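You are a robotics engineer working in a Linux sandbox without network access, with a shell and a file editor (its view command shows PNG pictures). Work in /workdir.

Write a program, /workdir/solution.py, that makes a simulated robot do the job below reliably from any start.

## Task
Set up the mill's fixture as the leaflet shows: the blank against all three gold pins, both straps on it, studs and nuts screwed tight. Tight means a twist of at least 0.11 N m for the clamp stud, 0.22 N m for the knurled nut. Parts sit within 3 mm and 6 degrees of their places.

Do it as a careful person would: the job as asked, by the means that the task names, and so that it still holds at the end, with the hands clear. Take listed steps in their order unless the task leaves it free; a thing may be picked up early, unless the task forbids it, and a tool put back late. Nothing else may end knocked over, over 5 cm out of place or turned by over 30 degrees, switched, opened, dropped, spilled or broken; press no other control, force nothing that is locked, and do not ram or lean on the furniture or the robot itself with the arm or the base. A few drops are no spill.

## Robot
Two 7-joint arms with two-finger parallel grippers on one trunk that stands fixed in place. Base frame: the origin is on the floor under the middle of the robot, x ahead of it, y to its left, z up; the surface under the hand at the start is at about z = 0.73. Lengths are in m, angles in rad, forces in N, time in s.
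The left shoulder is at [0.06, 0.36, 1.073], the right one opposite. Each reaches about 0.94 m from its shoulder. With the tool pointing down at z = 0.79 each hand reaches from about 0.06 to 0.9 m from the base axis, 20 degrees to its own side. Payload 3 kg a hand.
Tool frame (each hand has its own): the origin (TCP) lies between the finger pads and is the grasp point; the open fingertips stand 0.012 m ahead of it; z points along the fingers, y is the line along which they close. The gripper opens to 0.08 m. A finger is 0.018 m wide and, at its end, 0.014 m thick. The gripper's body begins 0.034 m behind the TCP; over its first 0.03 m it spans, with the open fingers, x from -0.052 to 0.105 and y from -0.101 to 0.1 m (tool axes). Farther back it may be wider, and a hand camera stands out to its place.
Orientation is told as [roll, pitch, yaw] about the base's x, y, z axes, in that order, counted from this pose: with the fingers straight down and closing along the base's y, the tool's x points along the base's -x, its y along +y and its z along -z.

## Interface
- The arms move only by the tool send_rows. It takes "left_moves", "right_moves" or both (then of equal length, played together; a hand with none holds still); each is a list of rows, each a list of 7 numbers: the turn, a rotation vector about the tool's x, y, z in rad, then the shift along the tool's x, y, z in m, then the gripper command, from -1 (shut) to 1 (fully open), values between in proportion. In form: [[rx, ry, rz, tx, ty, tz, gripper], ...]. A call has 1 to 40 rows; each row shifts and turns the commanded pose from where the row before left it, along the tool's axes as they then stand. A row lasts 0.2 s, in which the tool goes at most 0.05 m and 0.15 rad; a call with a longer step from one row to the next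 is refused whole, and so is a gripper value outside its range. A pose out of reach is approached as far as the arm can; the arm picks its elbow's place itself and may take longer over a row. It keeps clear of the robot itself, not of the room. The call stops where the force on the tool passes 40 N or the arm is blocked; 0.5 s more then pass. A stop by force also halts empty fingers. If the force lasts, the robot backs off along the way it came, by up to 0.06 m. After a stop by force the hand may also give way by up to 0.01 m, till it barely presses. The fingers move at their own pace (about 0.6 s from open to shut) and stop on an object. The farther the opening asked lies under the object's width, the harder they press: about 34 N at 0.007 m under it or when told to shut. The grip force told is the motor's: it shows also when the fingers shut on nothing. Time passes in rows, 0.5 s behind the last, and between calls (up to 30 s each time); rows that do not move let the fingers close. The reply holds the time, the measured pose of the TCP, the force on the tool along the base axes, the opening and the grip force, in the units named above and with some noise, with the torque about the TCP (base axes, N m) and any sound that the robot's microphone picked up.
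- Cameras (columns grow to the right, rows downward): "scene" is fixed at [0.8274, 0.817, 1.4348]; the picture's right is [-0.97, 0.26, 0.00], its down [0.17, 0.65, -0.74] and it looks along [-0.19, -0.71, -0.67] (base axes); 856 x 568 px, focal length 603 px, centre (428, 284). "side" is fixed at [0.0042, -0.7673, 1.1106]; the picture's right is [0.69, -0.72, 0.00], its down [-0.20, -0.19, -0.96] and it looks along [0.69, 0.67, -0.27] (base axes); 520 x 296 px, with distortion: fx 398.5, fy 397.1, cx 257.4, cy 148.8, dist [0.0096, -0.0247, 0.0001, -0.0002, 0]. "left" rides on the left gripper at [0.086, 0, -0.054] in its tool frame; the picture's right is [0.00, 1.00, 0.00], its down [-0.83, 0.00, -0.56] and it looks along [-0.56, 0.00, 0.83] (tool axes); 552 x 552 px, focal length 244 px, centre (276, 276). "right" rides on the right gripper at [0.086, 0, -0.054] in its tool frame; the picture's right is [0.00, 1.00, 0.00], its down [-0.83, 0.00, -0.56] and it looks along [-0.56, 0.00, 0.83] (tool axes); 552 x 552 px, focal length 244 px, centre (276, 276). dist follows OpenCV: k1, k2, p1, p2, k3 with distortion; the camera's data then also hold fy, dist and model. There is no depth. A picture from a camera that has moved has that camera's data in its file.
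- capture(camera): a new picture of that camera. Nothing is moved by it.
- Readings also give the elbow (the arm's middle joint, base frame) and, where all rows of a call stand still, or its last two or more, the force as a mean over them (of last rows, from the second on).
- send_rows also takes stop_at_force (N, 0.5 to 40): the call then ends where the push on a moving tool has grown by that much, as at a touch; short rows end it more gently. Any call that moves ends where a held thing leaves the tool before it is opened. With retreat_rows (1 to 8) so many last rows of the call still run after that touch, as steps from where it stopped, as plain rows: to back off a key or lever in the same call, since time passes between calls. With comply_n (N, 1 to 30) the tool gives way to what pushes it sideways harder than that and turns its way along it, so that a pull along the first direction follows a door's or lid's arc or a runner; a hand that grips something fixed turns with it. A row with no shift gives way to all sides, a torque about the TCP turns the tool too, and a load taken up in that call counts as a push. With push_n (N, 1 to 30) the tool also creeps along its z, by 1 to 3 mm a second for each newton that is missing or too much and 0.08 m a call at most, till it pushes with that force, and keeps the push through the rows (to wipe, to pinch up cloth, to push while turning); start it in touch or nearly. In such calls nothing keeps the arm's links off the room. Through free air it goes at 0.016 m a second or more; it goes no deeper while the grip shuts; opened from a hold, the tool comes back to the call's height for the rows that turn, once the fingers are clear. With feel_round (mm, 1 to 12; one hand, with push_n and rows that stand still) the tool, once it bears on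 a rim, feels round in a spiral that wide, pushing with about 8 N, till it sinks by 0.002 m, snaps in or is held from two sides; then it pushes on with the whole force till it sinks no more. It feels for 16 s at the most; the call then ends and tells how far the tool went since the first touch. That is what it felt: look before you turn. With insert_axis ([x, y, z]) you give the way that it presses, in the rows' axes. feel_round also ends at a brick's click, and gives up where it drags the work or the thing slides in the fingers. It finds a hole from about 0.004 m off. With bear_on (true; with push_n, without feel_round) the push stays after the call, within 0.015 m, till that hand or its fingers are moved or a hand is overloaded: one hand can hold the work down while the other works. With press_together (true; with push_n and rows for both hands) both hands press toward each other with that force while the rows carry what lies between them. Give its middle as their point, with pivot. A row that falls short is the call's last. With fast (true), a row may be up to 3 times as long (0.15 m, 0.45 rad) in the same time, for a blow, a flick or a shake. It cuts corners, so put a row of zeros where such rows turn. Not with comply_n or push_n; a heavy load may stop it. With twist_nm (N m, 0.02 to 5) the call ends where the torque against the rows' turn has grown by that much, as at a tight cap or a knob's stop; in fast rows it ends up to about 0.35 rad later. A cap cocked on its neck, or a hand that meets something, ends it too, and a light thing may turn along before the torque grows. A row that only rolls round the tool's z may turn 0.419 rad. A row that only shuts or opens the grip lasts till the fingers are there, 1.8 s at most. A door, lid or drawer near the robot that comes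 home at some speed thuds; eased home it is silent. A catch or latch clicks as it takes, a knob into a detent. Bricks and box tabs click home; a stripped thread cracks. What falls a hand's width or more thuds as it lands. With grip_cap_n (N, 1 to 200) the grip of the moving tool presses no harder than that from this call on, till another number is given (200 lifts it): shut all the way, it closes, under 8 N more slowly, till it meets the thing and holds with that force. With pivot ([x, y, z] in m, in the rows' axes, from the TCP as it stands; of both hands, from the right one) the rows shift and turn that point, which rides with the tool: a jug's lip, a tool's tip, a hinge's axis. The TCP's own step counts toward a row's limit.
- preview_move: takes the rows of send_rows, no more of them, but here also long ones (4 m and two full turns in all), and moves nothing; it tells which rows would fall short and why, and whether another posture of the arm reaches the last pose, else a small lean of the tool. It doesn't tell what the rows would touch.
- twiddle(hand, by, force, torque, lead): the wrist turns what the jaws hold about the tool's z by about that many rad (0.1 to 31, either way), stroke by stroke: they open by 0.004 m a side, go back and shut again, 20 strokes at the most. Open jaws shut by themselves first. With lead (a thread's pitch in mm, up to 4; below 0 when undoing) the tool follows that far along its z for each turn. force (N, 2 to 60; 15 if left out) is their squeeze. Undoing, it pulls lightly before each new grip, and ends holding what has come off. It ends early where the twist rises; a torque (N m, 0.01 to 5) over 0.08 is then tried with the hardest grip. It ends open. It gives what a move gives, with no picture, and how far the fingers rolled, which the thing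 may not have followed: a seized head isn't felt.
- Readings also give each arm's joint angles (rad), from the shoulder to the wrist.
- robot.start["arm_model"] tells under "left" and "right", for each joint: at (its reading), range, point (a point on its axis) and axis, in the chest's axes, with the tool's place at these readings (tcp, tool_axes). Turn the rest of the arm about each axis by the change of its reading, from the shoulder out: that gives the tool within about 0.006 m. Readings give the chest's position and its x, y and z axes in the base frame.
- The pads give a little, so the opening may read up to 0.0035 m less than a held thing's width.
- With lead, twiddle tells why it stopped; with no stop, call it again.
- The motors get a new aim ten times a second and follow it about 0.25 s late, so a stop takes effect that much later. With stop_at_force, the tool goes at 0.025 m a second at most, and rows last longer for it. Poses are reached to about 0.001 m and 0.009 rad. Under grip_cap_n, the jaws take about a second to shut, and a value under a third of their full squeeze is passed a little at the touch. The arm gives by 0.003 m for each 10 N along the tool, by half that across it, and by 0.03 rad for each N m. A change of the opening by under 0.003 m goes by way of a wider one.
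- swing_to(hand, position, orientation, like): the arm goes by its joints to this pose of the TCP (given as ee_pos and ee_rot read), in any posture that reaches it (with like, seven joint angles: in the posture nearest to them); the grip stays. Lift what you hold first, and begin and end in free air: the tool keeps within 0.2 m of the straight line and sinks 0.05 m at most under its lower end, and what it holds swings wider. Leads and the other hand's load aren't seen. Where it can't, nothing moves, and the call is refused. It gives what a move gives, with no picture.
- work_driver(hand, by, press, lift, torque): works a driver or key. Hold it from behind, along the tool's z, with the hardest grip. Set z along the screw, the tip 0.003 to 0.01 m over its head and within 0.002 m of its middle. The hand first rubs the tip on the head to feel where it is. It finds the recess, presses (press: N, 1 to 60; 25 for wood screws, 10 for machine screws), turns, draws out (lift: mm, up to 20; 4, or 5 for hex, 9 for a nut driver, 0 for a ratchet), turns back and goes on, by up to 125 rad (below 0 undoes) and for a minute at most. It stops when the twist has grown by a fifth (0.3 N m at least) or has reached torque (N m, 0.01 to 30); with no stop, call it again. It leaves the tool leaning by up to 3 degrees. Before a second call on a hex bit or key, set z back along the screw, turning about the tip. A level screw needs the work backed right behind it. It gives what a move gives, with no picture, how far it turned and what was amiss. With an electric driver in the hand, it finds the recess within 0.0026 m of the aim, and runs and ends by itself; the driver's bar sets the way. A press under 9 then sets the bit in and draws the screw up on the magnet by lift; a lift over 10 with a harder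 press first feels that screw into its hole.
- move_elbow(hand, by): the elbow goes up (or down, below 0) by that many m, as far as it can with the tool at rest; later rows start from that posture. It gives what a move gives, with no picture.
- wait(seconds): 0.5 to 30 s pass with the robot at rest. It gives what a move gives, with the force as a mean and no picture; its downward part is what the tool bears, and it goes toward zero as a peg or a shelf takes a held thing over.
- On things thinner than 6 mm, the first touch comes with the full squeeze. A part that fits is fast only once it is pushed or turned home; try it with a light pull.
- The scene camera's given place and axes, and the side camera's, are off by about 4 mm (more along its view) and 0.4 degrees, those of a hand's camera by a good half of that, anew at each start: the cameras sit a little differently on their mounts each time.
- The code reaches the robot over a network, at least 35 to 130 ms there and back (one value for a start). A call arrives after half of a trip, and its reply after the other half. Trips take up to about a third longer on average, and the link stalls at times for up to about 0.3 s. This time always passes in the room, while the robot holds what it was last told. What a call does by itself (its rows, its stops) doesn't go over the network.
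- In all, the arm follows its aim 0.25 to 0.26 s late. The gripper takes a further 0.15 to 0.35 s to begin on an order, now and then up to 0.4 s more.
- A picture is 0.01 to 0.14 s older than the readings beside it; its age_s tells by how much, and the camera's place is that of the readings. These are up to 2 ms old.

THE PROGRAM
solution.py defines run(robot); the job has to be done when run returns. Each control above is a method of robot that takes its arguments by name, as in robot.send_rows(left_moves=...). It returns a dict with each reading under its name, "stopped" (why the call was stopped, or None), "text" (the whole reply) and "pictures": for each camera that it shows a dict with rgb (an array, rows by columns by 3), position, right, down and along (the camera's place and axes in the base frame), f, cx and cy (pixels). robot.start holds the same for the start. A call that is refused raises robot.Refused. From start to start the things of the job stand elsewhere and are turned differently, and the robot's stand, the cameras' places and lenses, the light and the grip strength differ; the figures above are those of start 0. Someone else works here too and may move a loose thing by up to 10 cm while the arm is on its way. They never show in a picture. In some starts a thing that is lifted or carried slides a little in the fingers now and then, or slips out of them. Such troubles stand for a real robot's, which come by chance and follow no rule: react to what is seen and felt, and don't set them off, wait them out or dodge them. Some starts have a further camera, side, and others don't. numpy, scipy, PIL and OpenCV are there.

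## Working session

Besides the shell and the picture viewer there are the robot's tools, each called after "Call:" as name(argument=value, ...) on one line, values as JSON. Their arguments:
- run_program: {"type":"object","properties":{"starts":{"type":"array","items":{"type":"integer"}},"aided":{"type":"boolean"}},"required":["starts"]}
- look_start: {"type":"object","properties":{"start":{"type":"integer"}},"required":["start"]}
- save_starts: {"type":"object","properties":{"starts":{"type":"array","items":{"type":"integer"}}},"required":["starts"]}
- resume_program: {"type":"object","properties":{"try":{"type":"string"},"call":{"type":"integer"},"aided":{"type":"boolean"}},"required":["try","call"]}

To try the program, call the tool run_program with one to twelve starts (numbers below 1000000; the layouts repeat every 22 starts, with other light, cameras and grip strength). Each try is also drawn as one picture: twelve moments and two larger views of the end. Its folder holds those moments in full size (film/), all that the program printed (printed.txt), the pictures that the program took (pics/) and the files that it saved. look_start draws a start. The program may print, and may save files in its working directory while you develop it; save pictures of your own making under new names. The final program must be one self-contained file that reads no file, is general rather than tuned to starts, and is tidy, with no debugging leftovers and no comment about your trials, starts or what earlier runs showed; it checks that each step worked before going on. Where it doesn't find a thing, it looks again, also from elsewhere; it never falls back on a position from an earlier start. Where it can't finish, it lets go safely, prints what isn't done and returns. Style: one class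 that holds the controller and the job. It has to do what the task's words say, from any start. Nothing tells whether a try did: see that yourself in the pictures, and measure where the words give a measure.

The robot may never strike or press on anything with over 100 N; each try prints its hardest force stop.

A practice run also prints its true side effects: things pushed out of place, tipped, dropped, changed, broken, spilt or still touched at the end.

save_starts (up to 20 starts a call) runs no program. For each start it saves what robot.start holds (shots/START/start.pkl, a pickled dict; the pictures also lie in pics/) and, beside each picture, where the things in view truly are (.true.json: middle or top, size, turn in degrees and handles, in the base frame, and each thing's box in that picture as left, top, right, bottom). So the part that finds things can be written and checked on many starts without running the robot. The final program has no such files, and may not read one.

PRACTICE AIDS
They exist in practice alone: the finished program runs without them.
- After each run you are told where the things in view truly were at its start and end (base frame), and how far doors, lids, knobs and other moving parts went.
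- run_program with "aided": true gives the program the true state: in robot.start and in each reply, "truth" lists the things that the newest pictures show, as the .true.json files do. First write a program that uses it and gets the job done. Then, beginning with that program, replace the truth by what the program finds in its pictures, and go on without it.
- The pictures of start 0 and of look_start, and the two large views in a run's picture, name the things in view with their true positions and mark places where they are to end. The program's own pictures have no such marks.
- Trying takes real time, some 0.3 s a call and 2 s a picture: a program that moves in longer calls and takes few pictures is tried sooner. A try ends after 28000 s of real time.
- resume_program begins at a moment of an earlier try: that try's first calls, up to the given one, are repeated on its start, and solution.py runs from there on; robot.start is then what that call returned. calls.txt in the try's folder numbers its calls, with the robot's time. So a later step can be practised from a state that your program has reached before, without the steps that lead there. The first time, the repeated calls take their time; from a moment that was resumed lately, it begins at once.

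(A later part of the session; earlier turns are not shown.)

```bash
cd /workdir; ls; ls src tmp dev runs | head -120; wc -l src/*; cat src/a_head.py
```

```text
dev
pics
runs
shots
solution.py
src
start0
tmp
dev:
base.py
e1.py

runs:
003_start1
004_start0
005_start0
006_start9
007_start9
008_start9
009_start31
009_start53
009_start75
009_start9
010_start0
010_start1
010_start10
010_start11
010_start2
010_start3
010_start4
010_start5
010_start6
010_start7
010_start8
011_start12
011_start13
011_start14
011_start15
011_start16
011_start17
011_start18
011_start19
011_start20
011_start21
011_start9

src:
a2_kinds.py
a_head.py
b_hand.py
c_cal.py
d_see.py

tmp:
_m.py
a.png
b.png
ba.py
ba2.py
cal.pkl
col.pkl
ds.py
ed.py
found0.pkl
found1.pkl
found10.pkl
found11.pkl
found12.pkl
found13.pkl
found14.pkl
found15.pkl
found16.pkl
found17.pkl
found18.pkl
found19.pkl
found2.pkl
found20.pkl
found21.pkl
found3.pkl
found4.pkl
found5.pkl
found6.pkl
found7.pkl
found8.pkl
found9.pkl
g.py
m1.py
maps0.pkl
maps1.pkl
maps10.pkl
maps11.pkl
maps12.pkl
maps13.pkl
maps14.pkl
maps15.pkl
maps16.pkl
maps17.pkl
maps18.pkl
maps19.pkl
maps2.pkl
maps20.pkl
maps21.pkl
maps3.pkl
maps4.pkl
maps5.pkl
maps6.pkl
maps7.pkl
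maps8.pkl
maps9.pkl
o1.txt
o2.txt
sc0.png
sc1.png
sc2.png
sc3.png
sc4.png
sc5.png
t1.py
t2.py
t3.py
t4.py
t5.py
t6.py
t7.py
t8.py
   62 src/a2_kinds.py
   92 src/a_head.py
  163 src/b_hand.py
   82 src/c_cal.py
  311 src/d_see.py
  710 total
"""Sets up the milling fixture as its leaflet shows.

The hand cameras are calibrated on the fixture's holes, and the parts are found by fitting their
outlines to several pictures. Each part is then carried to its place, by way of a free spot on the
table where one grip cannot do it, and every step is checked by touch and by sight.
Lengths are in metres; the tables of shapes are in millimetres.
"""
import itertools
from types import SimpleNamespace as Record

import cv2
import numpy as np
from scipy.spatial.transform import Rotation

MM = 0.001
UP = np.array([0.0, 0.0, 1.0])
DOWN_POSE = np.diag([-1.0, 1.0, -1.0])
HANDS = ("left", "right")
WOOD, GREY, BLACK, GOLD, BLUE, RED = 1, 2, 4, 8, 16, 32


def turn(x=0.0, y=0.0, z=0.0):
    """The matrix of a rotation vector."""
    return cv2.Rodrigues(np.array([x, y, z], float))[0]


def rotvec(matrix):
    return Rotation.from_matrix(matrix).as_rotvec()


def frame(place=(0.0, 0.0, 0.0), axes=np.eye(3)):
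    pose = np.eye(4)
    pose[:3, :3], pose[:3, 3] = axes, place
    return pose


def carry(pose, points):
    """Points of a frame, told in its parent's axes."""
    return points @ pose[:3, :3].T + pose[:3, 3]


def shifted(pose, shift):
    return frame(pose[:3, 3] + shift, pose[:3, :3])


def unit(vectors):
    return vectors / (np.linalg.norm(vectors, axis=-1, keepdims=True) + 1e-12)


def circle(radius, z, x=0.0, y=0.0, corners=24):
    angle = np.linspace(0, 2 * np.pi, corners, endpoint=False)
    return np.c_[x + radius * np.cos(angle), y + radius * np.sin(angle), np.full(corners, z)] * MM


def oblong(x0, x1, y0, y1, z):
    return np.array([[x0, y0, z], [x1, y0, z], [x1, y1, z], [x0, y1, z]]) * MM


def piece(colour, *layers):
    """A convex body through level outlines, from the lowest to the highest."""
    return Record(colour=colour, points=np.vstack(layers), foot=layers[0], top=layers[-1])


def rod(colour, radius, z0, z1, x=0.0, y=0.0):
    return piece(colour, circle(radius, z0, x, y), circle(radius, z1, x, y))


def spigot(colour, radius, length, x=0.0):
    return piece(colour, circle(0.7 * radius, 0, x), circle(radius, 2.5, x), circle(radius, length, x))


def box(colour, x0, x1, y0, y1, z0, z1):
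    return piece(colour, oblong(x0, x1, y0, y1, z0), oblong(x0, x1, y0, y1, z1))


def globe(colour, radius, z):
    return piece(colour, *(circle(radius * np.cos(a), z + radius * np.sin(a))
                           for a in np.linspace(-1.5, 1.5, 11)))


# The fixture's frame: x ahead, y to the left, the origin on the plate under the blank's middle.
PINS = [(33.6, 30), (33.6, -30), (16.3, 68.5)]
BUTTONS = [(0, -47.8), (14, 47.8), (-14, 47.8)]
STUDS = [(0, 93), (0, -93)]
POSTS = [(0, 127), (0, -127)]
BALL = (-52, 75)
BLOCK = (-52, -72)
PLATE_MARKS = ([(*p, 9.5) for p in PINS] + [(*p, 6.4) for p in BUTTONS + POSTS + [BALL]]
               + [(*p, 5.3) for p in STUDS] + [(-52, -60, 4.4), (-52, -84, 4.4)]
               + [(x, y, 5.0) for x in (60, -58) for y in (18, -18)])
PLATE_HEIGHT = 0.060
CAMERA_MOUNT = frame((0.086, 0, -0.0545), np.array([[0, -0.826, -0.563], [1, 0, 0], [0, -0.563, 0.826]]))
```

```bash
cd /workdir; cat src/a2_kinds.py src/b_hand.py
```

```text
FIXTURE = [box(GREY, -96, 96, -96, 96, -60, -39), box(GREY, -108, -96, -26, -10, -60, -42),
           box(GREY, -75, 75, -150, 150, -24, 0)]
PLATE = Record(pieces=[], holes=[circle(r, 0, x, y) for x, y, r in PLATE_MARKS], middle=np.zeros(3))

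UPRIGHT, INVERTED, LYING = turn(), turn(x=np.pi), turn(y=np.pi / 2)
SIDEWAYS = [turn(x=np.pi / 2), turn(x=-np.pi / 2)]
PEG_RESTS = [UPRIGHT, LYING, INVERTED]
SLOT = np.vstack([circle(6, 14, 7)[np.r_[18:24, 0:7]], circle(6, 14, -7)[6:19]])


def kind(colour, pieces, rests, count, faces=(), folds=0, holes=()):
    """A sort of part, with its origin under its middle.

    rests: the ways it can lie; folds: its symmetry about z (0 for a round part);
    faces: where it can be gripped, as (quarter turns from y, width, half length, lowest z, highest z).
    """
    points = np.vstack([body.points for body in pieces])
    return Record(colour=colour, pieces=pieces, rests=rests, count=count, faces=faces, folds=folds,
                  holes=holes, points=points, middle=(points.max(0) + points.min(0)) / 2)


KINDS = {
    "wide tray": kind(GREY, [box(GREY, -82, 82, -102, 102, 0, 20)], [UPRIGHT], 1, folds=2),
    "narrow tray": kind(GREY, [box(GREY, -34.5, 34.5, -122.5, 122.5, 0, 12),
                               *(rod(0, radius, z, z + 7, 1.5, y) for y in (93.5, 47.5)
                                 for radius, z in ((8, 12), (4, 19)))], [UPRIGHT], 1, folds=2),
    "blank": kind(GREY, [box(GREY, -60, 60, -25, 25, 0, 28)], [UPRIGHT, SIDEWAYS[0]], 1,
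                  [(0, 50, 60, 0, 28)], folds=2),
    "strap": kind(BLACK, [piece(BLACK, oblong(-50, 50, -15, 15, 0), oblong(-50, 50, -15, 15, 6.5),
                                oblong(-28, 50, -15, 15, 14))], [UPRIGHT, INVERTED, *SIDEWAYS], 2,
                  [(0, 30, 45, 0, 14)], folds=1, holes=[SLOT]),
    "block": kind(RED, [spigot(0, 4, 10, -12), spigot(0, 4, 10, 12), box(RED, -21, 21, -11, 11, 10, 28),
                        box(GREY, -9, 9, -9, 9, 28, 32)], [UPRIGHT, SIDEWAYS[0], LYING, INVERTED], 1,
                  [(0, 22, 21, 10, 28), (1, 42, 11, 10, 28)], folds=2),
    "nut": kind(GOLD, [rod(GOLD, 10, 0, 7), rod(GOLD, 17, 7, 21)], [*PEG_RESTS, turn(y=0.6), turn(y=1.15)], 2,
                [(0, 34, 0, 7, 21)], holes=[circle(5.8, 21)]),
    "post": kind(BLUE, [spigot(BLUE, 6, 12), rod(BLUE, 10, 12, 54)], PEG_RESTS, 2, [(0, 20, 0, 12, 54)]),
    "pin": kind(GOLD, [spigot(GOLD, 6, 12), rod(GOLD, 8, 12, 44)], PEG_RESTS, 3, [(0, 16, 0, 12, 43)]),
    "button": kind(BLACK, [spigot(BLACK, 6, 12), rod(BLACK, 9, 12, 26)], PEG_RESTS, 3, [(0, 18, 0, 12, 26)]),
    "stud": kind(GREY, [spigot(0, 5, 10), rod(GREY, 10, 10, 45),
                        piece(GREY, circle(5, 45), circle(5, 82.5), circle(3.5, 84))], [UPRIGHT, LYING], 2,
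                 [(0, 10, 0, 45, 82), (0, 20, 0, 10, 45)]),
    "ball": kind(GREY, [spigot(0, 6, 12), rod(GREY, 9, 12, 24), rod(0, 3.5, 24, 35), globe(GREY, 8, 42)],
                 [UPRIGHT, LYING], 1, [(0, 18, 0, 12, 24)]),
    "washer": kind(GREY, [rod(GREY, 13, 0, 5)], [UPRIGHT], 2, [(0, 26, 0, 0, 5)], holes=[circle(6, 5)]),
}
PEGS = ("button", "pin", "post", "ball", "block")
SCREWS = ("stud", "nut")

# The leaflet's steps: the part, its place on the fixture, its yaw, and how deep it goes in or on.
QUARTER = np.pi / 2
STEPS = ([("stud", (*p, -10), 0, 10) for p in STUDS] + [("button", (*p, -12), 0, 12) for p in BUTTONS]
         + [("pin", (*p, -12), 0, 12) for p in PINS] + [("post", (*p, -12), 0, 12) for p in POSTS]
         + [("block", (*BLOCK, -10), QUARTER, 10), ("ball", (*BALL, -12), 0, 12),
            ("blank", (-2, -2, 14), QUARTER, 18)]
         + [("strap", (*p, 42), QUARTER * np.sign(p[1]), 32) for p in STUDS]
         + [("washer", (*p, 56), 0, 18) for p in STUDS] + [("nut", (*p, 61), 0, 13) for p in STUDS])

CELL = 2.5 * MM
AREA = (0.32, 1.04, -0.70, 0.74)
GRID = (288, 576)
LIKELY, SURE = 0.28, 0.55


def hand_boxes(width):
    """The gripper as boxes (x0, x1, y0, y1, z0, z1 in the tool's frame) at an opening in mm."""
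    finger = [(-9, 9, 0, 14, -9, 12), (-10, 10, 7, 20, -18, -9), (-11, 11, 10, 26, -34, -18)]
    boxes = [(x0, x1, *sorted((side * (width / 2 + y0), side * (width / 2 + y1))), z0, z1)
             for x0, x1, y0, y1, z0, z1 in finger for side in (1, -1)]
    return boxes + [(-19, 19, -102, 102, -48, -34), (-25, 25, -104, 104, -66, -48),
                    (-32, 32, -104, 104, -100, -66), (-53, -30, -17, 17, -89, -46),
                    (72, 95, -16, 16, -88, -48), (95, 109, -16, 16, -88, -56), (30, 75, -6, 6, -92, -68),
                    (-60, 60, -60, 60, -150, -108), (-48, 48, -48, 48, -215, -150)]


def project(view, points):
    """Pixel positions (column, row) of points, and their depths."""
    local = (points - view.place) @ view.axes
    depth = np.maximum(local[..., 2], 0.01)
    return local[..., :2] * (view.f / depth)[..., None] + view.centre, depth


def on_level(view, pixels, z):
    """Where the rays through pixels meet the level z."""
    rays = np.c_[(pixels - view.centre) / view.f, np.ones(len(pixels))] @ view.axes.T
    return view.place + rays * ((z - view.place[2]) / np.minimum(rays[:, 2], -0.05))[:, None]


def sample(image, pixels, smooth=False, outside=0):
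    """An image's values at pixel positions, given as rows x columns x 2."""
    return cv2.remap(image, pixels.astype(np.float32), None,
                     cv2.INTER_LINEAR if smooth else cv2.INTER_NEAREST,
                     borderMode=cv2.BORDER_CONSTANT, borderValue=outside)


def paint(image, pixels, value):
    """Fills the convex hull of pixel positions."""
    hull = cv2.convexHull(np.round(np.clip(pixels, -4000, 4000) * 8).astype(np.int32))
    cv2.fillConvexPoly(image, hull, value, shift=3)


def disc(radius):
    return cv2.getStructuringElement(cv2.MORPH_ELLIPSE, (2 * round(radius) + 1,) * 2)


def slopes(view, points, normals):
    """How many pixels each point moves along its normal in the picture for a metre in the room."""
    pixels, depth = project(view, points)
    along = ((pixels - view.centre) * normals).sum(1) / view.f
    return (np.c_[normals, -along] * (view.f / depth)[:, None]) @ view.axes.T


def robust_step(jacobian, gaps, weights, stiffness, pull, scale):
    """A Gauss-Newton step that discounts outliers; stiffness and pull tell what is known before."""
    step = np.zeros(jacobian.shape[1])
    for width in (4 * scale, 2 * scale, scale, scale):
        w = weights / (1 + ((gaps - jacobian @ step) / width) ** 2)
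        step = np.linalg.solve(jacobian.T @ (jacobian * w[:, None]) + stiffness,
                               jacobian.T @ (w * gaps) + stiffness @ pull)
    return step


def find_edges(view, points, normals, reach, colours=None):
    """How far along its normal each outline point's edge lies in the picture, and how sure that is."""
    steps = np.arange(-reach - 2, reach + 2.01, 0.5)
    lines = project(view, points)[0][:, None] + normals[:, None] * steps[:, None]
    values = sample(view.rgb, lines, True).astype(np.float32)
    change = np.linalg.norm(values[:, 2:] - values[:, :-2], axis=2)
    change /= np.sqrt(values[:, 1:-1].mean(2) + 10)
    middle = change[:, 3:-3]
    merit = np.sqrt(middle) * (middle >= change[:, 2:-4]) * (middle >= change[:, 4:-2])
    merit *= np.exp(-0.5 * (steps[4:-4] / reach) ** 2)
    if colours is not None:
        own = ((sample(view.labels, lines) & colours[:, None]) > 0).astype(np.float32)
        merit *= 1 + (own[:, :-8] + own[:, 1:-7] - own[:, 7:-1] - own[:, 8:]).clip(-0.5, 2)
    rows, best = np.arange(len(points)), merit.argmax(1)
    before, peak, after = (change[rows, best + k] for k in (2, 3, 4))
    offset = 0.25 * (after - before) / np.maximum(2 * peak - before - after, 1e-3)
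    return steps[best + 4] + offset.clip(-0.5, 0.5), (merit[rows, best] > 0) * peak ** 2 / (peak ** 2 + 1)


def edge_field(rgb):
    """At each pixel the direction of the edge, as a doubled angle, weighted by how clear it is."""
    image = np.sqrt(cv2.GaussianBlur(rgb.astype(np.float32), (0, 0), 0.7) + 10)
    dx, dy = cv2.Sobel(image, -1, 1, 0), cv2.Sobel(image, -1, 0, 1)
    xx, yy, xy = (np.einsum("ijk,ijk->ij", a, b) for a, b in ((dx, dx), (dy, dy), (dx, dy)))
    field = np.dstack([xx - yy, 2 * xy]) / (xx + yy + 5)[..., None]
    return np.round(cv2.GaussianBlur(field, (0, 0), 0.7) * 127).astype(np.int8)


def trace(view, loop, spacing):
    """Evenly spaced points on a convex loop, their pixels, and their outward normals in the picture."""
    loop = np.vstack([loop, loop[:1]])
    pixels = project(view, loop)[0]
    sides = pixels[1:] - pixels[:-1]
    lengths = np.hypot(*sides.T) + 1e-6
    ends = np.cumsum(lengths)
    count = int(min(max(ends[-1] / spacing, 8), 90))
    at = (np.arange(count) + 0.5) * (ends[-1] / count)
    side = np.searchsorted(ends, at)
    back = ((ends[side] - at) / lengths[side])[:, None]
    normals = sides[:, ::-1] / lengths[:, None] * [1, -1]
    normals *= np.sign((normals * pixels[1:] * lengths[:, None]).sum())
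    return Record(points=loop[side + 1] + (loop[side] - loop[side + 1]) * back,
                  pixels=pixels[side + 1] - sides[side] * back, normals=normals[side],
                  fence=normals, limits=(normals * pixels[1:]).sum(1))


def outline(view, shape, pose, spacing=3):
    """The edges that a part shows to a camera: points, normals, colours within and weights."""
    eye = (view.place - pose[:3, 3]) @ pose[:3, :3]
    hulls = []
    for body in shape.pieces:
        points = carry(pose, body.points)
        order = cv2.convexHull(project(view, points)[0].astype(np.float32), returnPoints=False)
        hulls.append(trace(view, points[order[:, 0]], spacing))
    loops = [(trace(view, carry(pose, hole), spacing), None, 0, 0.8) for hole in shape.holes
             if eye[2] > hole[0, 2]]
    for body, hull in zip(shape.pieces, hulls):
        loops.append((hull, body, body.colour, 1.0 if body.colour else 0.5))
        above = eye[2] > body.top[0, 2]
        if len(body.points) < 100 and (above or eye[2] < body.foot[0, 2]):
            loops.append((trace(view, carry(pose, body.top if above else body.foot), spacing), body, 0, 0.4))
    rows = []
    for loop, body, colour, weight in loops:
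        row = np.empty((len(loop.points), 7))
        row[:, :3], row[:, 3:5], row[:, 5], row[:, 6] = loop.points, loop.normals, colour, weight
        for other, around in zip(shape.pieces, hulls):
            if body is not None and other is not body:
                within = (loop.pixels @ around.fence.T - around.limits).max(1) < 0.7
                in_front = (eye[2] > other.foot[0, 2] if other.foot[0, 2] > body.foot[0, 2]
                            else eye[2] < other.top[0, 2])
                row[within, 6] *= 0 if in_front else 0.5
        rows.append(row[row[:, 6] > 0])
    rows = np.vstack(rows)
    return rows[:, :3], rows[:, 3:5], rows[:, 5].astype(np.uint8), rows[:, 6]


def colour_spots(shape, axes):
    """Points on the upper side of a part turned by axes, which show its colour from all around."""
    spots = []
    for body in shape.pieces:
        if body.colour == shape.colour:
            points = body.points @ axes.T
            middle = (points.max(0) + points.min(0)) / 2
            upper = points[points[:, 2] > middle[2] + 0.4 * (points[:, 2].max() - middle[2])]
            upper = middle + (upper[::-(-len(upper) // 7)] - middle) * [0.7, 0.7, 0.9]
            spots += [upper, middle + (upper - middle) * [0.75, 0.75, 1]]
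    return np.vstack(spots)


def settled(shape, pose):
    """The pose with a small lean taken out, or None if the part leans clearly."""
    axes = pose[:3, :3]
    if shape.folds:
        nearest = axes[:, np.abs(axes[2]).argmax()]
        lean, limit = np.cross(nearest * np.sign(nearest[2]), UP), 0.055
    elif abs(axes[2, 2]) > 0.7:
        lean, limit = np.cross(axes[:, 2] * np.sign(axes[2, 2]), UP), 0.13
    else:
        lean, limit = np.cross(axes[:, 2], unit(axes[:, 2] * [1, 1, 0])), 0.13
    if np.linalg.norm(lean) > limit:
        return None
    axes = turn(*lean) @ axes
    return frame(carry(pose, shape.middle) - axes @ shape.middle, axes)
```

```bash
cd /workdir; cat src/c_cal.py src/d_see.py
```

```text
class FixtureJob:
    def make_view(self, hand, picture, width):
        view = Record(hand=hand, rgb=np.ascontiguousarray(picture["rgb"]), f=picture["f"], width=width,
                      centre=np.array([picture["cx"], picture["cy"]]) - 0.5,
                      told=frame(picture["position"],
                                 np.c_[picture["right"], picture["down"], picture["along"]]))
        self.aim_view(view)
        self.mask_hand(view)
        return view

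    def aim_view(self, view):
        pose = view.told @ self.mount[view.hand]
        view.place, view.axes = pose[:3, 3], pose[:3, :3]

    def mask_hand(self, view):
        """Marks the pixels that show the gripper itself."""
        tool = view.told @ np.linalg.inv(CAMERA_MOUNT)
        view.cover = np.zeros(view.rgb.shape[:2], np.uint8)
        for bounds in hand_boxes(view.width / MM)[:8]:
            paint(view.cover, project(view, carry(tool, box(0, *bounds).points))[0], 255)
        view.cover = cv2.dilate(view.cover, np.ones((7, 7), np.uint8))

    @staticmethod
    def gold_rings(view, level):
        """The pixels of the three gold rings, in the order of PINS, or None."""
        rgb = cv2.GaussianBlur(view.rgb, (0, 0), 0.6).astype(np.float32) + 10
        yellow = np.clip(128 + 100 * np.log(rgb[..., 1] / rgb[..., 2]), 0, 255).astype(np.uint8)
        stands_out = (yellow.astype(int) - cv2.medianBlur(yellow, 41) > 18) & (view.cover == 0)
        rings = []
        for contour in cv2.findContours(stands_out.astype(np.uint8), cv2.RETR_EXTERNAL,
                                        cv2.CHAIN_APPROX_NONE)[0]:
            if 20 < len(contour) < 200:
                rim = on_level(view, contour[:, 0].astype(float), level)
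                middle = (rim.max(0) + rim.min(0)) / 2
                radii = np.linalg.norm(rim - middle, axis=1)
                if 7.5 * MM < radii.mean() < 11.5 * MM and radii.std() < 1.2 * MM:
                    rings.append(middle)
        model = np.array(PINS) @ [MM, MM * 1j]
        model -= model.mean()
        for trio in itertools.permutations(rings[:12], 3):
            seen = np.array(trio) @ [1, 1j, 0]
            seen -= seen.mean()
            likeness = np.vdot(model, seen) / np.vdot(model, model)
            if abs(abs(likeness) - 1) < 0.12 and np.abs(model * likeness - seen).max() < 2.5 * MM:
                return np.array(trio), np.angle(likeness)
        return None

    def calibrate(self, hand, views):
        """Fits the camera's mount and the plate's pose to the plate's marks; tells the misfit."""
        found = [(view, rings) for view in views if (rings := self.gold_rings(view, self.level))]
        if len(found) < 3:
            return np.inf
        pins = np.c_[PINS, np.zeros(3)] * MM
        axes = turn(z=found[-1][1][1])
        plate = frame(found[-1][1][0].mean(0) - axes @ pins.mean(0), axes)
        seen_rings = [(view, project(view, rings[0])[0]) for view, rings in found]
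        stiffness = np.diag(np.repeat([0.1, 0.1, 0.005, 0.008], 3) ** -2.0)
        for reach in (0, 0, 0, 2.5, 2, 1.5, 1.5):
            rows = []
            for view, pixels in seen_rings if reach == 0 else [(view, None) for view in views]:
                if reach == 0:
                    points, normals = carry(plate, pins).repeat(2, 0), np.tile(np.eye(2), (3, 1))
                    gaps, weights = (pixels - project(view, points[::2])[0]).ravel(), np.full(6, 4.0)
                else:
                    points, normals, _, _ = outline(view, PLATE, plate, 2)
                    at, depth = project(view, points)
                    gaps, weights = find_edges(view, points, normals, reach)
                    weights *= (sample(view.cover, at[None], outside=255)[0] == 0) * (depth < 0.3)
                slope = slopes(view, points, normals)
                rows.append(np.c_[slope, np.cross(points - plate[:3, 3], slope), -slope @ view.axes,
                                  -np.cross(points - view.place, slope) @ view.axes, gaps, weights])
            rows, mount = np.vstack(rows), self.mount[hand]
            pull = np.r_[np.zeros(6), -mount[:3, 3], -rotvec(mount[:3, :3])]
            step = robust_step(rows[:, :12], rows[:, 12], rows[:, 13], stiffness, pull, 0.5 if reach else 3)
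            plate = frame(plate[:3, 3] + step[:3], turn(*step[3:6]) @ plate[:3, :3])
            self.mount[hand] = mount @ frame(step[6:9], turn(*step[9:]))
            for view in views:
                self.aim_view(view)
        self.plate[hand] = frame(plate[:3, 3], turn(z=rotvec(plate[:3, :3])[2]))
        return np.median(np.abs(rows[rows[:, 13] > 0.5, 12]))

    def balance(self, hand, views):
        """Learns the camera's colour cast from the plate and its exposure from the wood."""
        spots = carry(self.plate[hand], np.mgrid[-65:66:10, -140:141:10, 0:1].reshape(3, -1).T * MM)
        greys = []
        for view in views:
            pixels = project(view, spots)[0][None]
            greys.append(sample(view.rgb, pixels)[sample(view.cover, pixels, outside=255) == 0])
        greys = np.vstack(greys) + 1.0
        greys = greys[greys.max(1) < 245]
        cast = np.median(greys / greys[:, 1:2], axis=0)
        rgb = np.vstack([view.rgb[::6, ::6][view.cover[::6, ::6] == 0] for view in views]) / cast + 3
        yellow = np.log(rgb[:, 1] / rgb[:, 2])
        self.gains[hand] = 140 / np.median(rgb[(yellow > 0.3) & (yellow < 0.42), 1]) / cast

    def label(self, view):
        """Sorts the pixels by colour, and notes the height of what is known to hide the table."""
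        rgb = cv2.GaussianBlur(view.rgb.astype(np.float32), (0, 0), 0.7)
        r, g, b = cv2.split(rgb * self.gains[view.hand].astype(np.float32) + 3)
        red, yellow = np.log(r / g), np.log(g / b)
        plain = (np.abs(red) < 0.14) & (yellow > -0.12) & (yellow < 0.22)
        glare = view.rgb[..., 1] > 235
        tests = {WOOD: (yellow > 0.27) & (yellow < 0.5) & (red < 0.32) & (g > 40),
                 GREY: (plain & (g > 58)) | glare,
                 BLACK: (plain & (g < 115)) | ((g < 50) & (red < 0.45) & (red > -0.1)),
                 GOLD: ((yellow > 0.52) & (red < 0.55) & (g > 48)) | (glare & (yellow > 0.03)),
                 BLUE: red + yellow < -0.2,
                 RED: red - 0.3 * yellow > 0.45}
        view.labels = sum(test * np.uint8(colour) for colour, test in tests.items())
        view.field = edge_field(view.rgb)
        for body in FIXTURE:
            self.hide(view, self.plate[view.hand], body)

    def hide(self, view, pose, body):
        for face in (carry(pose, body.foot), carry(pose, body.top)):
            pixels, depth = project(view, face)
            if depth.min() > 0.02:
                layer = np.zeros_like(view.cover)
                paint(layer, pixels, int(max(face[:, 2].min() - self.table, 0) / MM))
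                np.maximum(view.cover, layer, out=view.cover)

    def in_sight(self, view, points, pixels):
        return sample(view.cover, pixels, outside=255) <= np.clip((points[..., 2] - self.table) / MM + 3, 3, 250)

    def best_views(self, views, pose, shape, count):
        """The nearest views that show the part."""
        spots = pose[:3, 3] + colour_spots(shape, pose[:3, :3])
        ranked = []
        for view in views:
            pixels, depth = project(view, spots[None])
            share = self.in_sight(view, spots[None], pixels).mean()
            if share > 0.4 and depth.min() > 0.04:
                ranked.append((np.linalg.norm(spots[0] - view.place) / share, len(ranked), view))
        return [view for _, _, view in sorted(ranked)[:count]]

    def edge_match(self, views, shape, pose, shifts=np.zeros((1, 3))):
        """How well the part's outline lies on edges in the pictures, for each shift of its pose."""
        total = seen = 0
        for view in views:
            points, normals, _, weights = outline(view, shape, pose, 3 if len(shifts) == 1 else 5)
            points = points + shifts[:, None]
            pixels = project(view, points)[0]
            weights = weights * self.in_sight(view, points, pixels) / weights.sum()
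            doubled = np.c_[normals[:, 0] ** 2 - normals[:, 1] ** 2, 2 * normals.prod(1)] / 127
            total = total + (np.einsum("ijk,jk->ij", sample(view.field, pixels), doubled) * weights).sum(1)
            seen = seen + weights.sum(1)
        return total / np.maximum(seen, 0.3)

    def match(self, views, shape, pose):
        """How well a part in this pose explains the pictures, from 0 to about 0.8."""
        spots = (pose[:3, 3] + colour_spots(shape, pose[:3, :3]))[None]
        hits = seen = 0
        for view in views:
            pixels = project(view, spots)[0]
            shown = self.in_sight(view, spots, pixels)
            hits += (shown & (sample(view.labels, pixels) & shape.colour > 0)).sum()
            seen += shown.sum()
        return self.edge_match(views, shape, pose)[0] * min(1.25 * hits / seen, 1) if seen else 0.0

    def fit(self, views, shape, pose, spread, reaches=(5, 3, 2, 1.5), axes=UPRIGHT):
        """Moves a pose onto the edges; spread tells how far it may be off, along and about the axes."""
        basis = np.kron(np.eye(2), axes)
        stiffness, pull = basis @ np.diag(np.asarray(spread, float) ** -2) @ basis.T, np.zeros(6)
        for reach in reaches:
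            middle, rows = carry(pose, shape.middle), []
            for view in views:
                points, normals, colours, weights = outline(view, shape, pose)
                gaps, sure = find_edges(view, points, normals, reach, colours)
                weights = weights * sure * self.in_sight(view, points[None], project(view, points[None])[0])[0]
                slope = slopes(view, points, normals)
                rows.append(np.c_[slope, np.cross(points - middle, slope), gaps, weights * 8 / len(points)])
            rows = np.vstack(rows)
            step = robust_step(rows[:, :6], rows[:, 6], rows[:, 7], stiffness, pull, max(0.8, reach / 4))
            turned = turn(*step[3:]) @ pose[:3, :3]
            pose, pull = frame(middle + step[:3] - turned @ shape.middle, turned), pull - step
        return pose

    def fit_resting(self, views, shape, pose, reaches=(5, 3, 2)):
        """Fits a part that lies level or leans on something; tells the match and the pose."""
        free = self.fit(views, shape, pose, (0.01, 0.01, 0.006, 0.4, 0.4, 0.4), reaches)
        free = self.fit(views, shape, free, (0.01, 0.01, 0.006, 0.4, 0.4, 0.4), (2, 1.5))
        level = settled(shape, free)
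        clear_lean = level is None
        level = self.fit(views, shape, pose if clear_lean else level, (0.01, 0.01, 0.003, 1e-4, 1e-4, 0.4),
                         reaches if clear_lean else (1.5,))
        fits = [(self.match(views, shape, level), level)]
        if clear_lean:
            fits.append((self.match(views, shape, free) - 0.01, free))
        return max(fits, key=lambda fit: fit[0])

    def level_image(self, view, image, z, area, outside=0):
        """A picture as it falls on the level z, over an area's cells (rows along x)."""
        corner = np.array([area[0], area[2], z]) - view.place
        lens = np.array([[view.f, 0, view.centre[0]], [0, view.f, view.centre[1]], [0, 0, 1]])
        warp = lens @ view.axes.T @ np.c_[[0, CELL, 0], [CELL, 0, 0], corner]
        size = (round((area[3] - area[2]) / CELL), round((area[1] - area[0]) / CELL))
        return cv2.warpPerspective(image, warp, size, flags=cv2.INTER_NEAREST | cv2.WARP_INVERSE_MAP,
                                   borderValue=outside)

    def colour_shares(self, views, z, area):
        """For each colour and cell, the percentage of near views that see the colour at height z."""
        x, y = np.arange(area[0], area[1] - CELL / 2, CELL), np.arange(area[2], area[3] - CELL / 2, CELL)
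        seen = np.zeros((len(x), len(y)), np.uint8)
        hits = {colour: seen.copy() for colour in (WOOD, GREY, BLACK, GOLD, BLUE, RED)}
        for view in views:
            dx, dy = (x - view.place[0]).astype(np.float32)[:, None], (y - view.place[1]).astype(np.float32)
            shown = self.level_image(view, view.cover, z, area, 255) <= min((z - self.table) / MM + 3, 250)
            shown &= dx ** 2 + dy ** 2 < (1.45 * (view.place[2] - z)) ** 2
            shown &= (dx * np.float32(view.axes[0, 2]) + dy * np.float32(view.axes[1, 2])
                      > (view.place[2] - z) * view.axes[2, 2])
            labels = self.level_image(view, view.labels, z, area) * shown
            seen += shown
            for colour, count in hits.items():
                count += (labels & colour) > 0
        return {colour: cv2.divide(count, seen, scale=100) for colour, count in hits.items()}, seen

    def cells(self, points, area):
        """The (column, row) of points in an area's grid."""
        return (points[..., 1::-1] - [area[2], area[0]]) / CELL

    def footprints(self, margin):
        """The cells under the fixture and the known parts, widened by a margin."""
        cells = np.zeros(GRID, np.uint8)
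        for pose, body in self.bodies():
            paint(cells, self.cells(carry(pose, body.points), AREA), 1)
        return cv2.dilate(cells, disc(margin / CELL))

    def bodies(self, without=None):
        return [(self.fixture, body) for body in FIXTURE] + [
            (part.pose, body) for part in self.parts if part.pose is not None and part is not without
            for body in part.shape.pieces]

    def map_table(self, views):
        """Notes the table's extent, and the cells on it that no picture shows as bare wood."""
        shares, seen = self.colour_shares(views, self.table, AREA)
        wood = cv2.morphologyEx((shares[WOOD] > 40).astype(np.uint8), cv2.MORPH_OPEN, disc(3))
        _, patches, sizes, _ = cv2.connectedComponentsWithStats(wood)
        self.bench = np.zeros(GRID, np.uint8)
        paint(self.bench, np.argwhere(patches == 1 + sizes[1:, 4].argmax())[:, ::-1], 1)
        self.covered = (shares[WOOD] < 15).astype(np.uint8)

    def map_clutter(self, views):
        """Bounds the height of each large unknown thing by where wood can be seen behind it."""
        unknown = cv2.morphologyEx(self.covered & self.bench, cv2.MORPH_CLOSE, disc(2))
        unknown = cv2.morphologyEx(unknown & (1 - self.footprints(0.012)), cv2.MORPH_OPEN, disc(2))
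        _, things, sizes, _ = cv2.connectedComponentsWithStats(unknown)
        unknown &= sizes[things, 4] * CELL ** 2 > 0.0012
        self.clutter = np.zeros(GRID, np.float32)
        for z in self.table + np.arange(0.02, 0.27, 0.02):
            self.clutter[unknown > 0] = z
            unknown &= cv2.morphologyEx((self.colour_shares(views, z, AREA)[0][WOOD] == 0).astype(np.uint8),
                                        cv2.MORPH_CLOSE, disc(3))
        grey = self.colour_shares(views, self.table, AREA)[0][GREY]
        for thing in np.flatnonzero(sizes[1:, 4] * CELL ** 2 > 0.01) + 1:
            if grey[things == thing].mean() > 60:
                self.map_leaflet(things == thing)

    def map_leaflet(self, cells):
        """The leaflet is a card that leans back by 30 degrees from its lower edge."""
        columns = np.flatnonzero(cells.any(0))
        edge = np.c_[cells.argmax(0)[columns], columns].astype(np.float32)
        inner = edge[len(edge) // 4:-len(edge) // 4]
        along, start = cv2.fitLine(inner, cv2.DIST_L1, 0, 0.01, 0.01).reshape(2, 2)
        back = along[::-1] * [1, -1] * np.sign(along[1])
        ends = (edge[np.abs((edge - start) @ back) < 4] - start) @ along
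        if len(ends) > len(edge) / 2:
            grid = np.indices(GRID).transpose(1, 2, 0) - start
            card = (grid @ back > -1) & (grid @ along > ends.min() - 3) & (grid @ along < ends.max() + 3)
            self.clutter[cells] = 0
            self.clutter[card] = self.table + np.minimum(0.02 + 1.8 * CELL * (grid @ back)[card], 0.28)

    def supports(self, name, rest, thorough):
        """The heights at which a part may rest, each with the cells where that holds."""
        table = self.bench.copy()
        if "tray" in name:
            return [(self.table, table)]
        bulky = cv2.morphologyEx((self.covered | 1 - self.bench) & (1 - self.footprints(0.01)),
                                 cv2.MORPH_OPEN, disc(0.05 / CELL))
        table &= 1 - bulky
        levels = [(self.table, table)]
        tops = [("base", self.fixture, FIXTURE[0]), ("plate", self.fixture, FIXTURE[2])]
        tops += [(part.name, part.pose, part.shape.pieces[0]) for part in self.parts
                 if part.name in ("wide tray", "narrow tray", "blank", "strap") and part.pose is not None]
        for what, pose, body in tops:
            face, cells = carry(pose, body.top), np.zeros(GRID, np.uint8)
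            paint(cells, self.cells(face, AREA), 1)
            if what != "plate":
                table &= 1 - cv2.erode(cells, disc(1))
            usual = "tray" in what and name not in ("blank", "strap") and (
                rest is UPRIGHT or KINDS[name].colour != GREY)
            steps = [0] if thorough or usual else []
            if what == "wide tray" and rest is UPRIGHT and name in ("stud", "pin", "button", "post", "ball"):
                steps.append(-10 if name == "stud" else -12)
            if what == "narrow tray" and name == "washer":
                steps.append(8)
            levels += [(face[0, 2] + step * MM, cells) for step in steps]
        return levels

    def candidates(self, name, views, area, rest, shares, thorough):
        """Rough poses of a part that lies in the given way, as (edge match, pose), best first."""
        shape, found, near = KINDS[name], [], {}
        (j0, i0), (j1, i1) = np.round(self.cells(np.reshape(area, (2, 2)).T, AREA)).astype(int)
        turned = shape.points @ rest.T
        if "tray" in name:
            yaws = [rotvec(self.fixture[:3, :3])[2]]
        elif not shape.folds and abs(rest[2, 2]) > 0.99:
            yaws = [0.0]
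        else:
            span = np.pi if shape.folds == 2 and (abs(rest[2, 2]) > 0.5 or name == "blank") else 2 * np.pi
            yaws = np.arange(0, span, min(0.35, 0.011 / np.ptp(turned, axis=0)[:2].max()))
        for z, cells in self.supports(name, rest, thorough):
            offset = -(rest @ shape.middle) * [1, 1, 0] + UP * (z - turned[:, 2].min())
            spots = offset + colour_spots(shape, rest)
            maps = [shares(round(spot[2] / 0.004))[shape.colour] for spot in spots]
            nearby = cv2.dilate(maps[0], np.ones((2 * int(np.hypot(*spots[0, :2]) / CELL) + 3,) * 2, np.uint8))
            rows, columns = np.nonzero(cells[i0:i1, j0:j1] & (nearby[48:-48, 48:-48] > 30))
            starts = (rows + 48) * nearby.shape[1] + columns + 48
            for yaw in yaws:
                axes = turn(z=yaw)
                steps = np.round(spots @ axes.T / CELL).astype(int) @ [nearby.shape[1], 1, 0]
                share = np.mean([image.take(starts + step) for image, step in zip(maps, steps)], axis=0)
                i, j, share = rows[share > 60], columns[share > 60], share[share > 60]
                places = axes @ offset + np.c_[area[0] + i * CELL, area[2] + j * CELL, 0 * i]
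                tiles = i // 24 * 1000 + j // 24
                for tile in np.unique(tiles):
                    group = np.flatnonzero(tiles == tile)
                    pose = frame(places[group].mean(0), axes @ rest)
                    if not near.get(tile):
                        near[tile] = self.best_views(views, pose, shape, 3)
                    if near[tile]:
                        scores = self.edge_match(near[tile], shape, pose, places[group] - pose[:3, 3])
                        scores *= np.minimum(share[group] / 80, 1)
                        for _ in range(2):
                            best = places[group[scores.argmax()]]
                            found.append((scores.max(), frame(best, axes @ rest)))
                            scores[np.linalg.norm(places[group] - best, axis=1) < 0.012] = 0
        return sorted((hit for hit in found if hit[0] > 0.15), key=lambda hit: -hit[0])

    @staticmethod
    def overlap(shape, pose, other_shape, other_pose):
        """Whether either part's middle lies inside the other."""
        def inside(point, shape, pose):
            local = (point - pose[:3, 3]) @ pose[:3, :3]
            return (np.abs(local - shape.middle) < np.maximum(np.ptp(shape.points, axis=0) / 2, 0.01)).all()
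        return (inside(carry(pose, shape.middle), other_shape, other_pose)
                or inside(carry(other_pose, other_shape.middle), shape, pose))

    def search(self, missing, views, area=AREA, thorough=False):
        """Looks for the missing parts in the pictures and notes the pose of each one found."""
        cache = {}

        def shares(step):
            if step not in cache:
                colours = self.colour_shares(views, step * 0.004, area)[0]
                cache[step] = {colour: np.pad(share, 48) for colour, share in colours.items() if colour != WOOD}
            return cache[step]

        def taken(shape, pose):
            return any(part.pose is not None and "tray" not in part.name
                       and self.overlap(shape, pose, part.shape, part.pose) for part in self.parts)

        for name, shape in KINDS.items():
            wanted, hits = [part for part in missing if part.name == name], []
            if not wanted:
                continue
            for rest in shape.rests:
                tried = []
                for _, pose in self.candidates(name, views, area, rest, shares, thorough):
                    again = [other for other in tried if self.overlap(shape, pose, shape, other)]
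                    if len(again) >= 3 or taken(shape, pose):
                        continue
                    tried.append(pose)
                    near = self.best_views(views, pose, shape, 4)
                    if near:
                        hits.append(self.fit_resting(near, shape, pose))
                    if len(tried) >= 3 * len(wanted) + 3:
                        break
                hits.sort(key=lambda hit: -hit[0])
                chosen = []
                for score, pose in hits:
                    if score > LIKELY and not taken(shape, pose) and not any(
                            self.overlap(shape, pose, shape, other) for _, other in chosen):
                        chosen.append((score, pose))
                if len(chosen) >= len(wanted) and chosen[len(wanted) - 1][0] > SURE:
                    break
            self.debug[name] = [round(float(s), 2) for s, _ in chosen]
            for part, (score, pose) in zip(wanted, chosen):
                part.pose, part.score = pose, score
                if "tray" in name:
                    for view in views:
                        self.hide(view, pose, shape.pieces[0])
```

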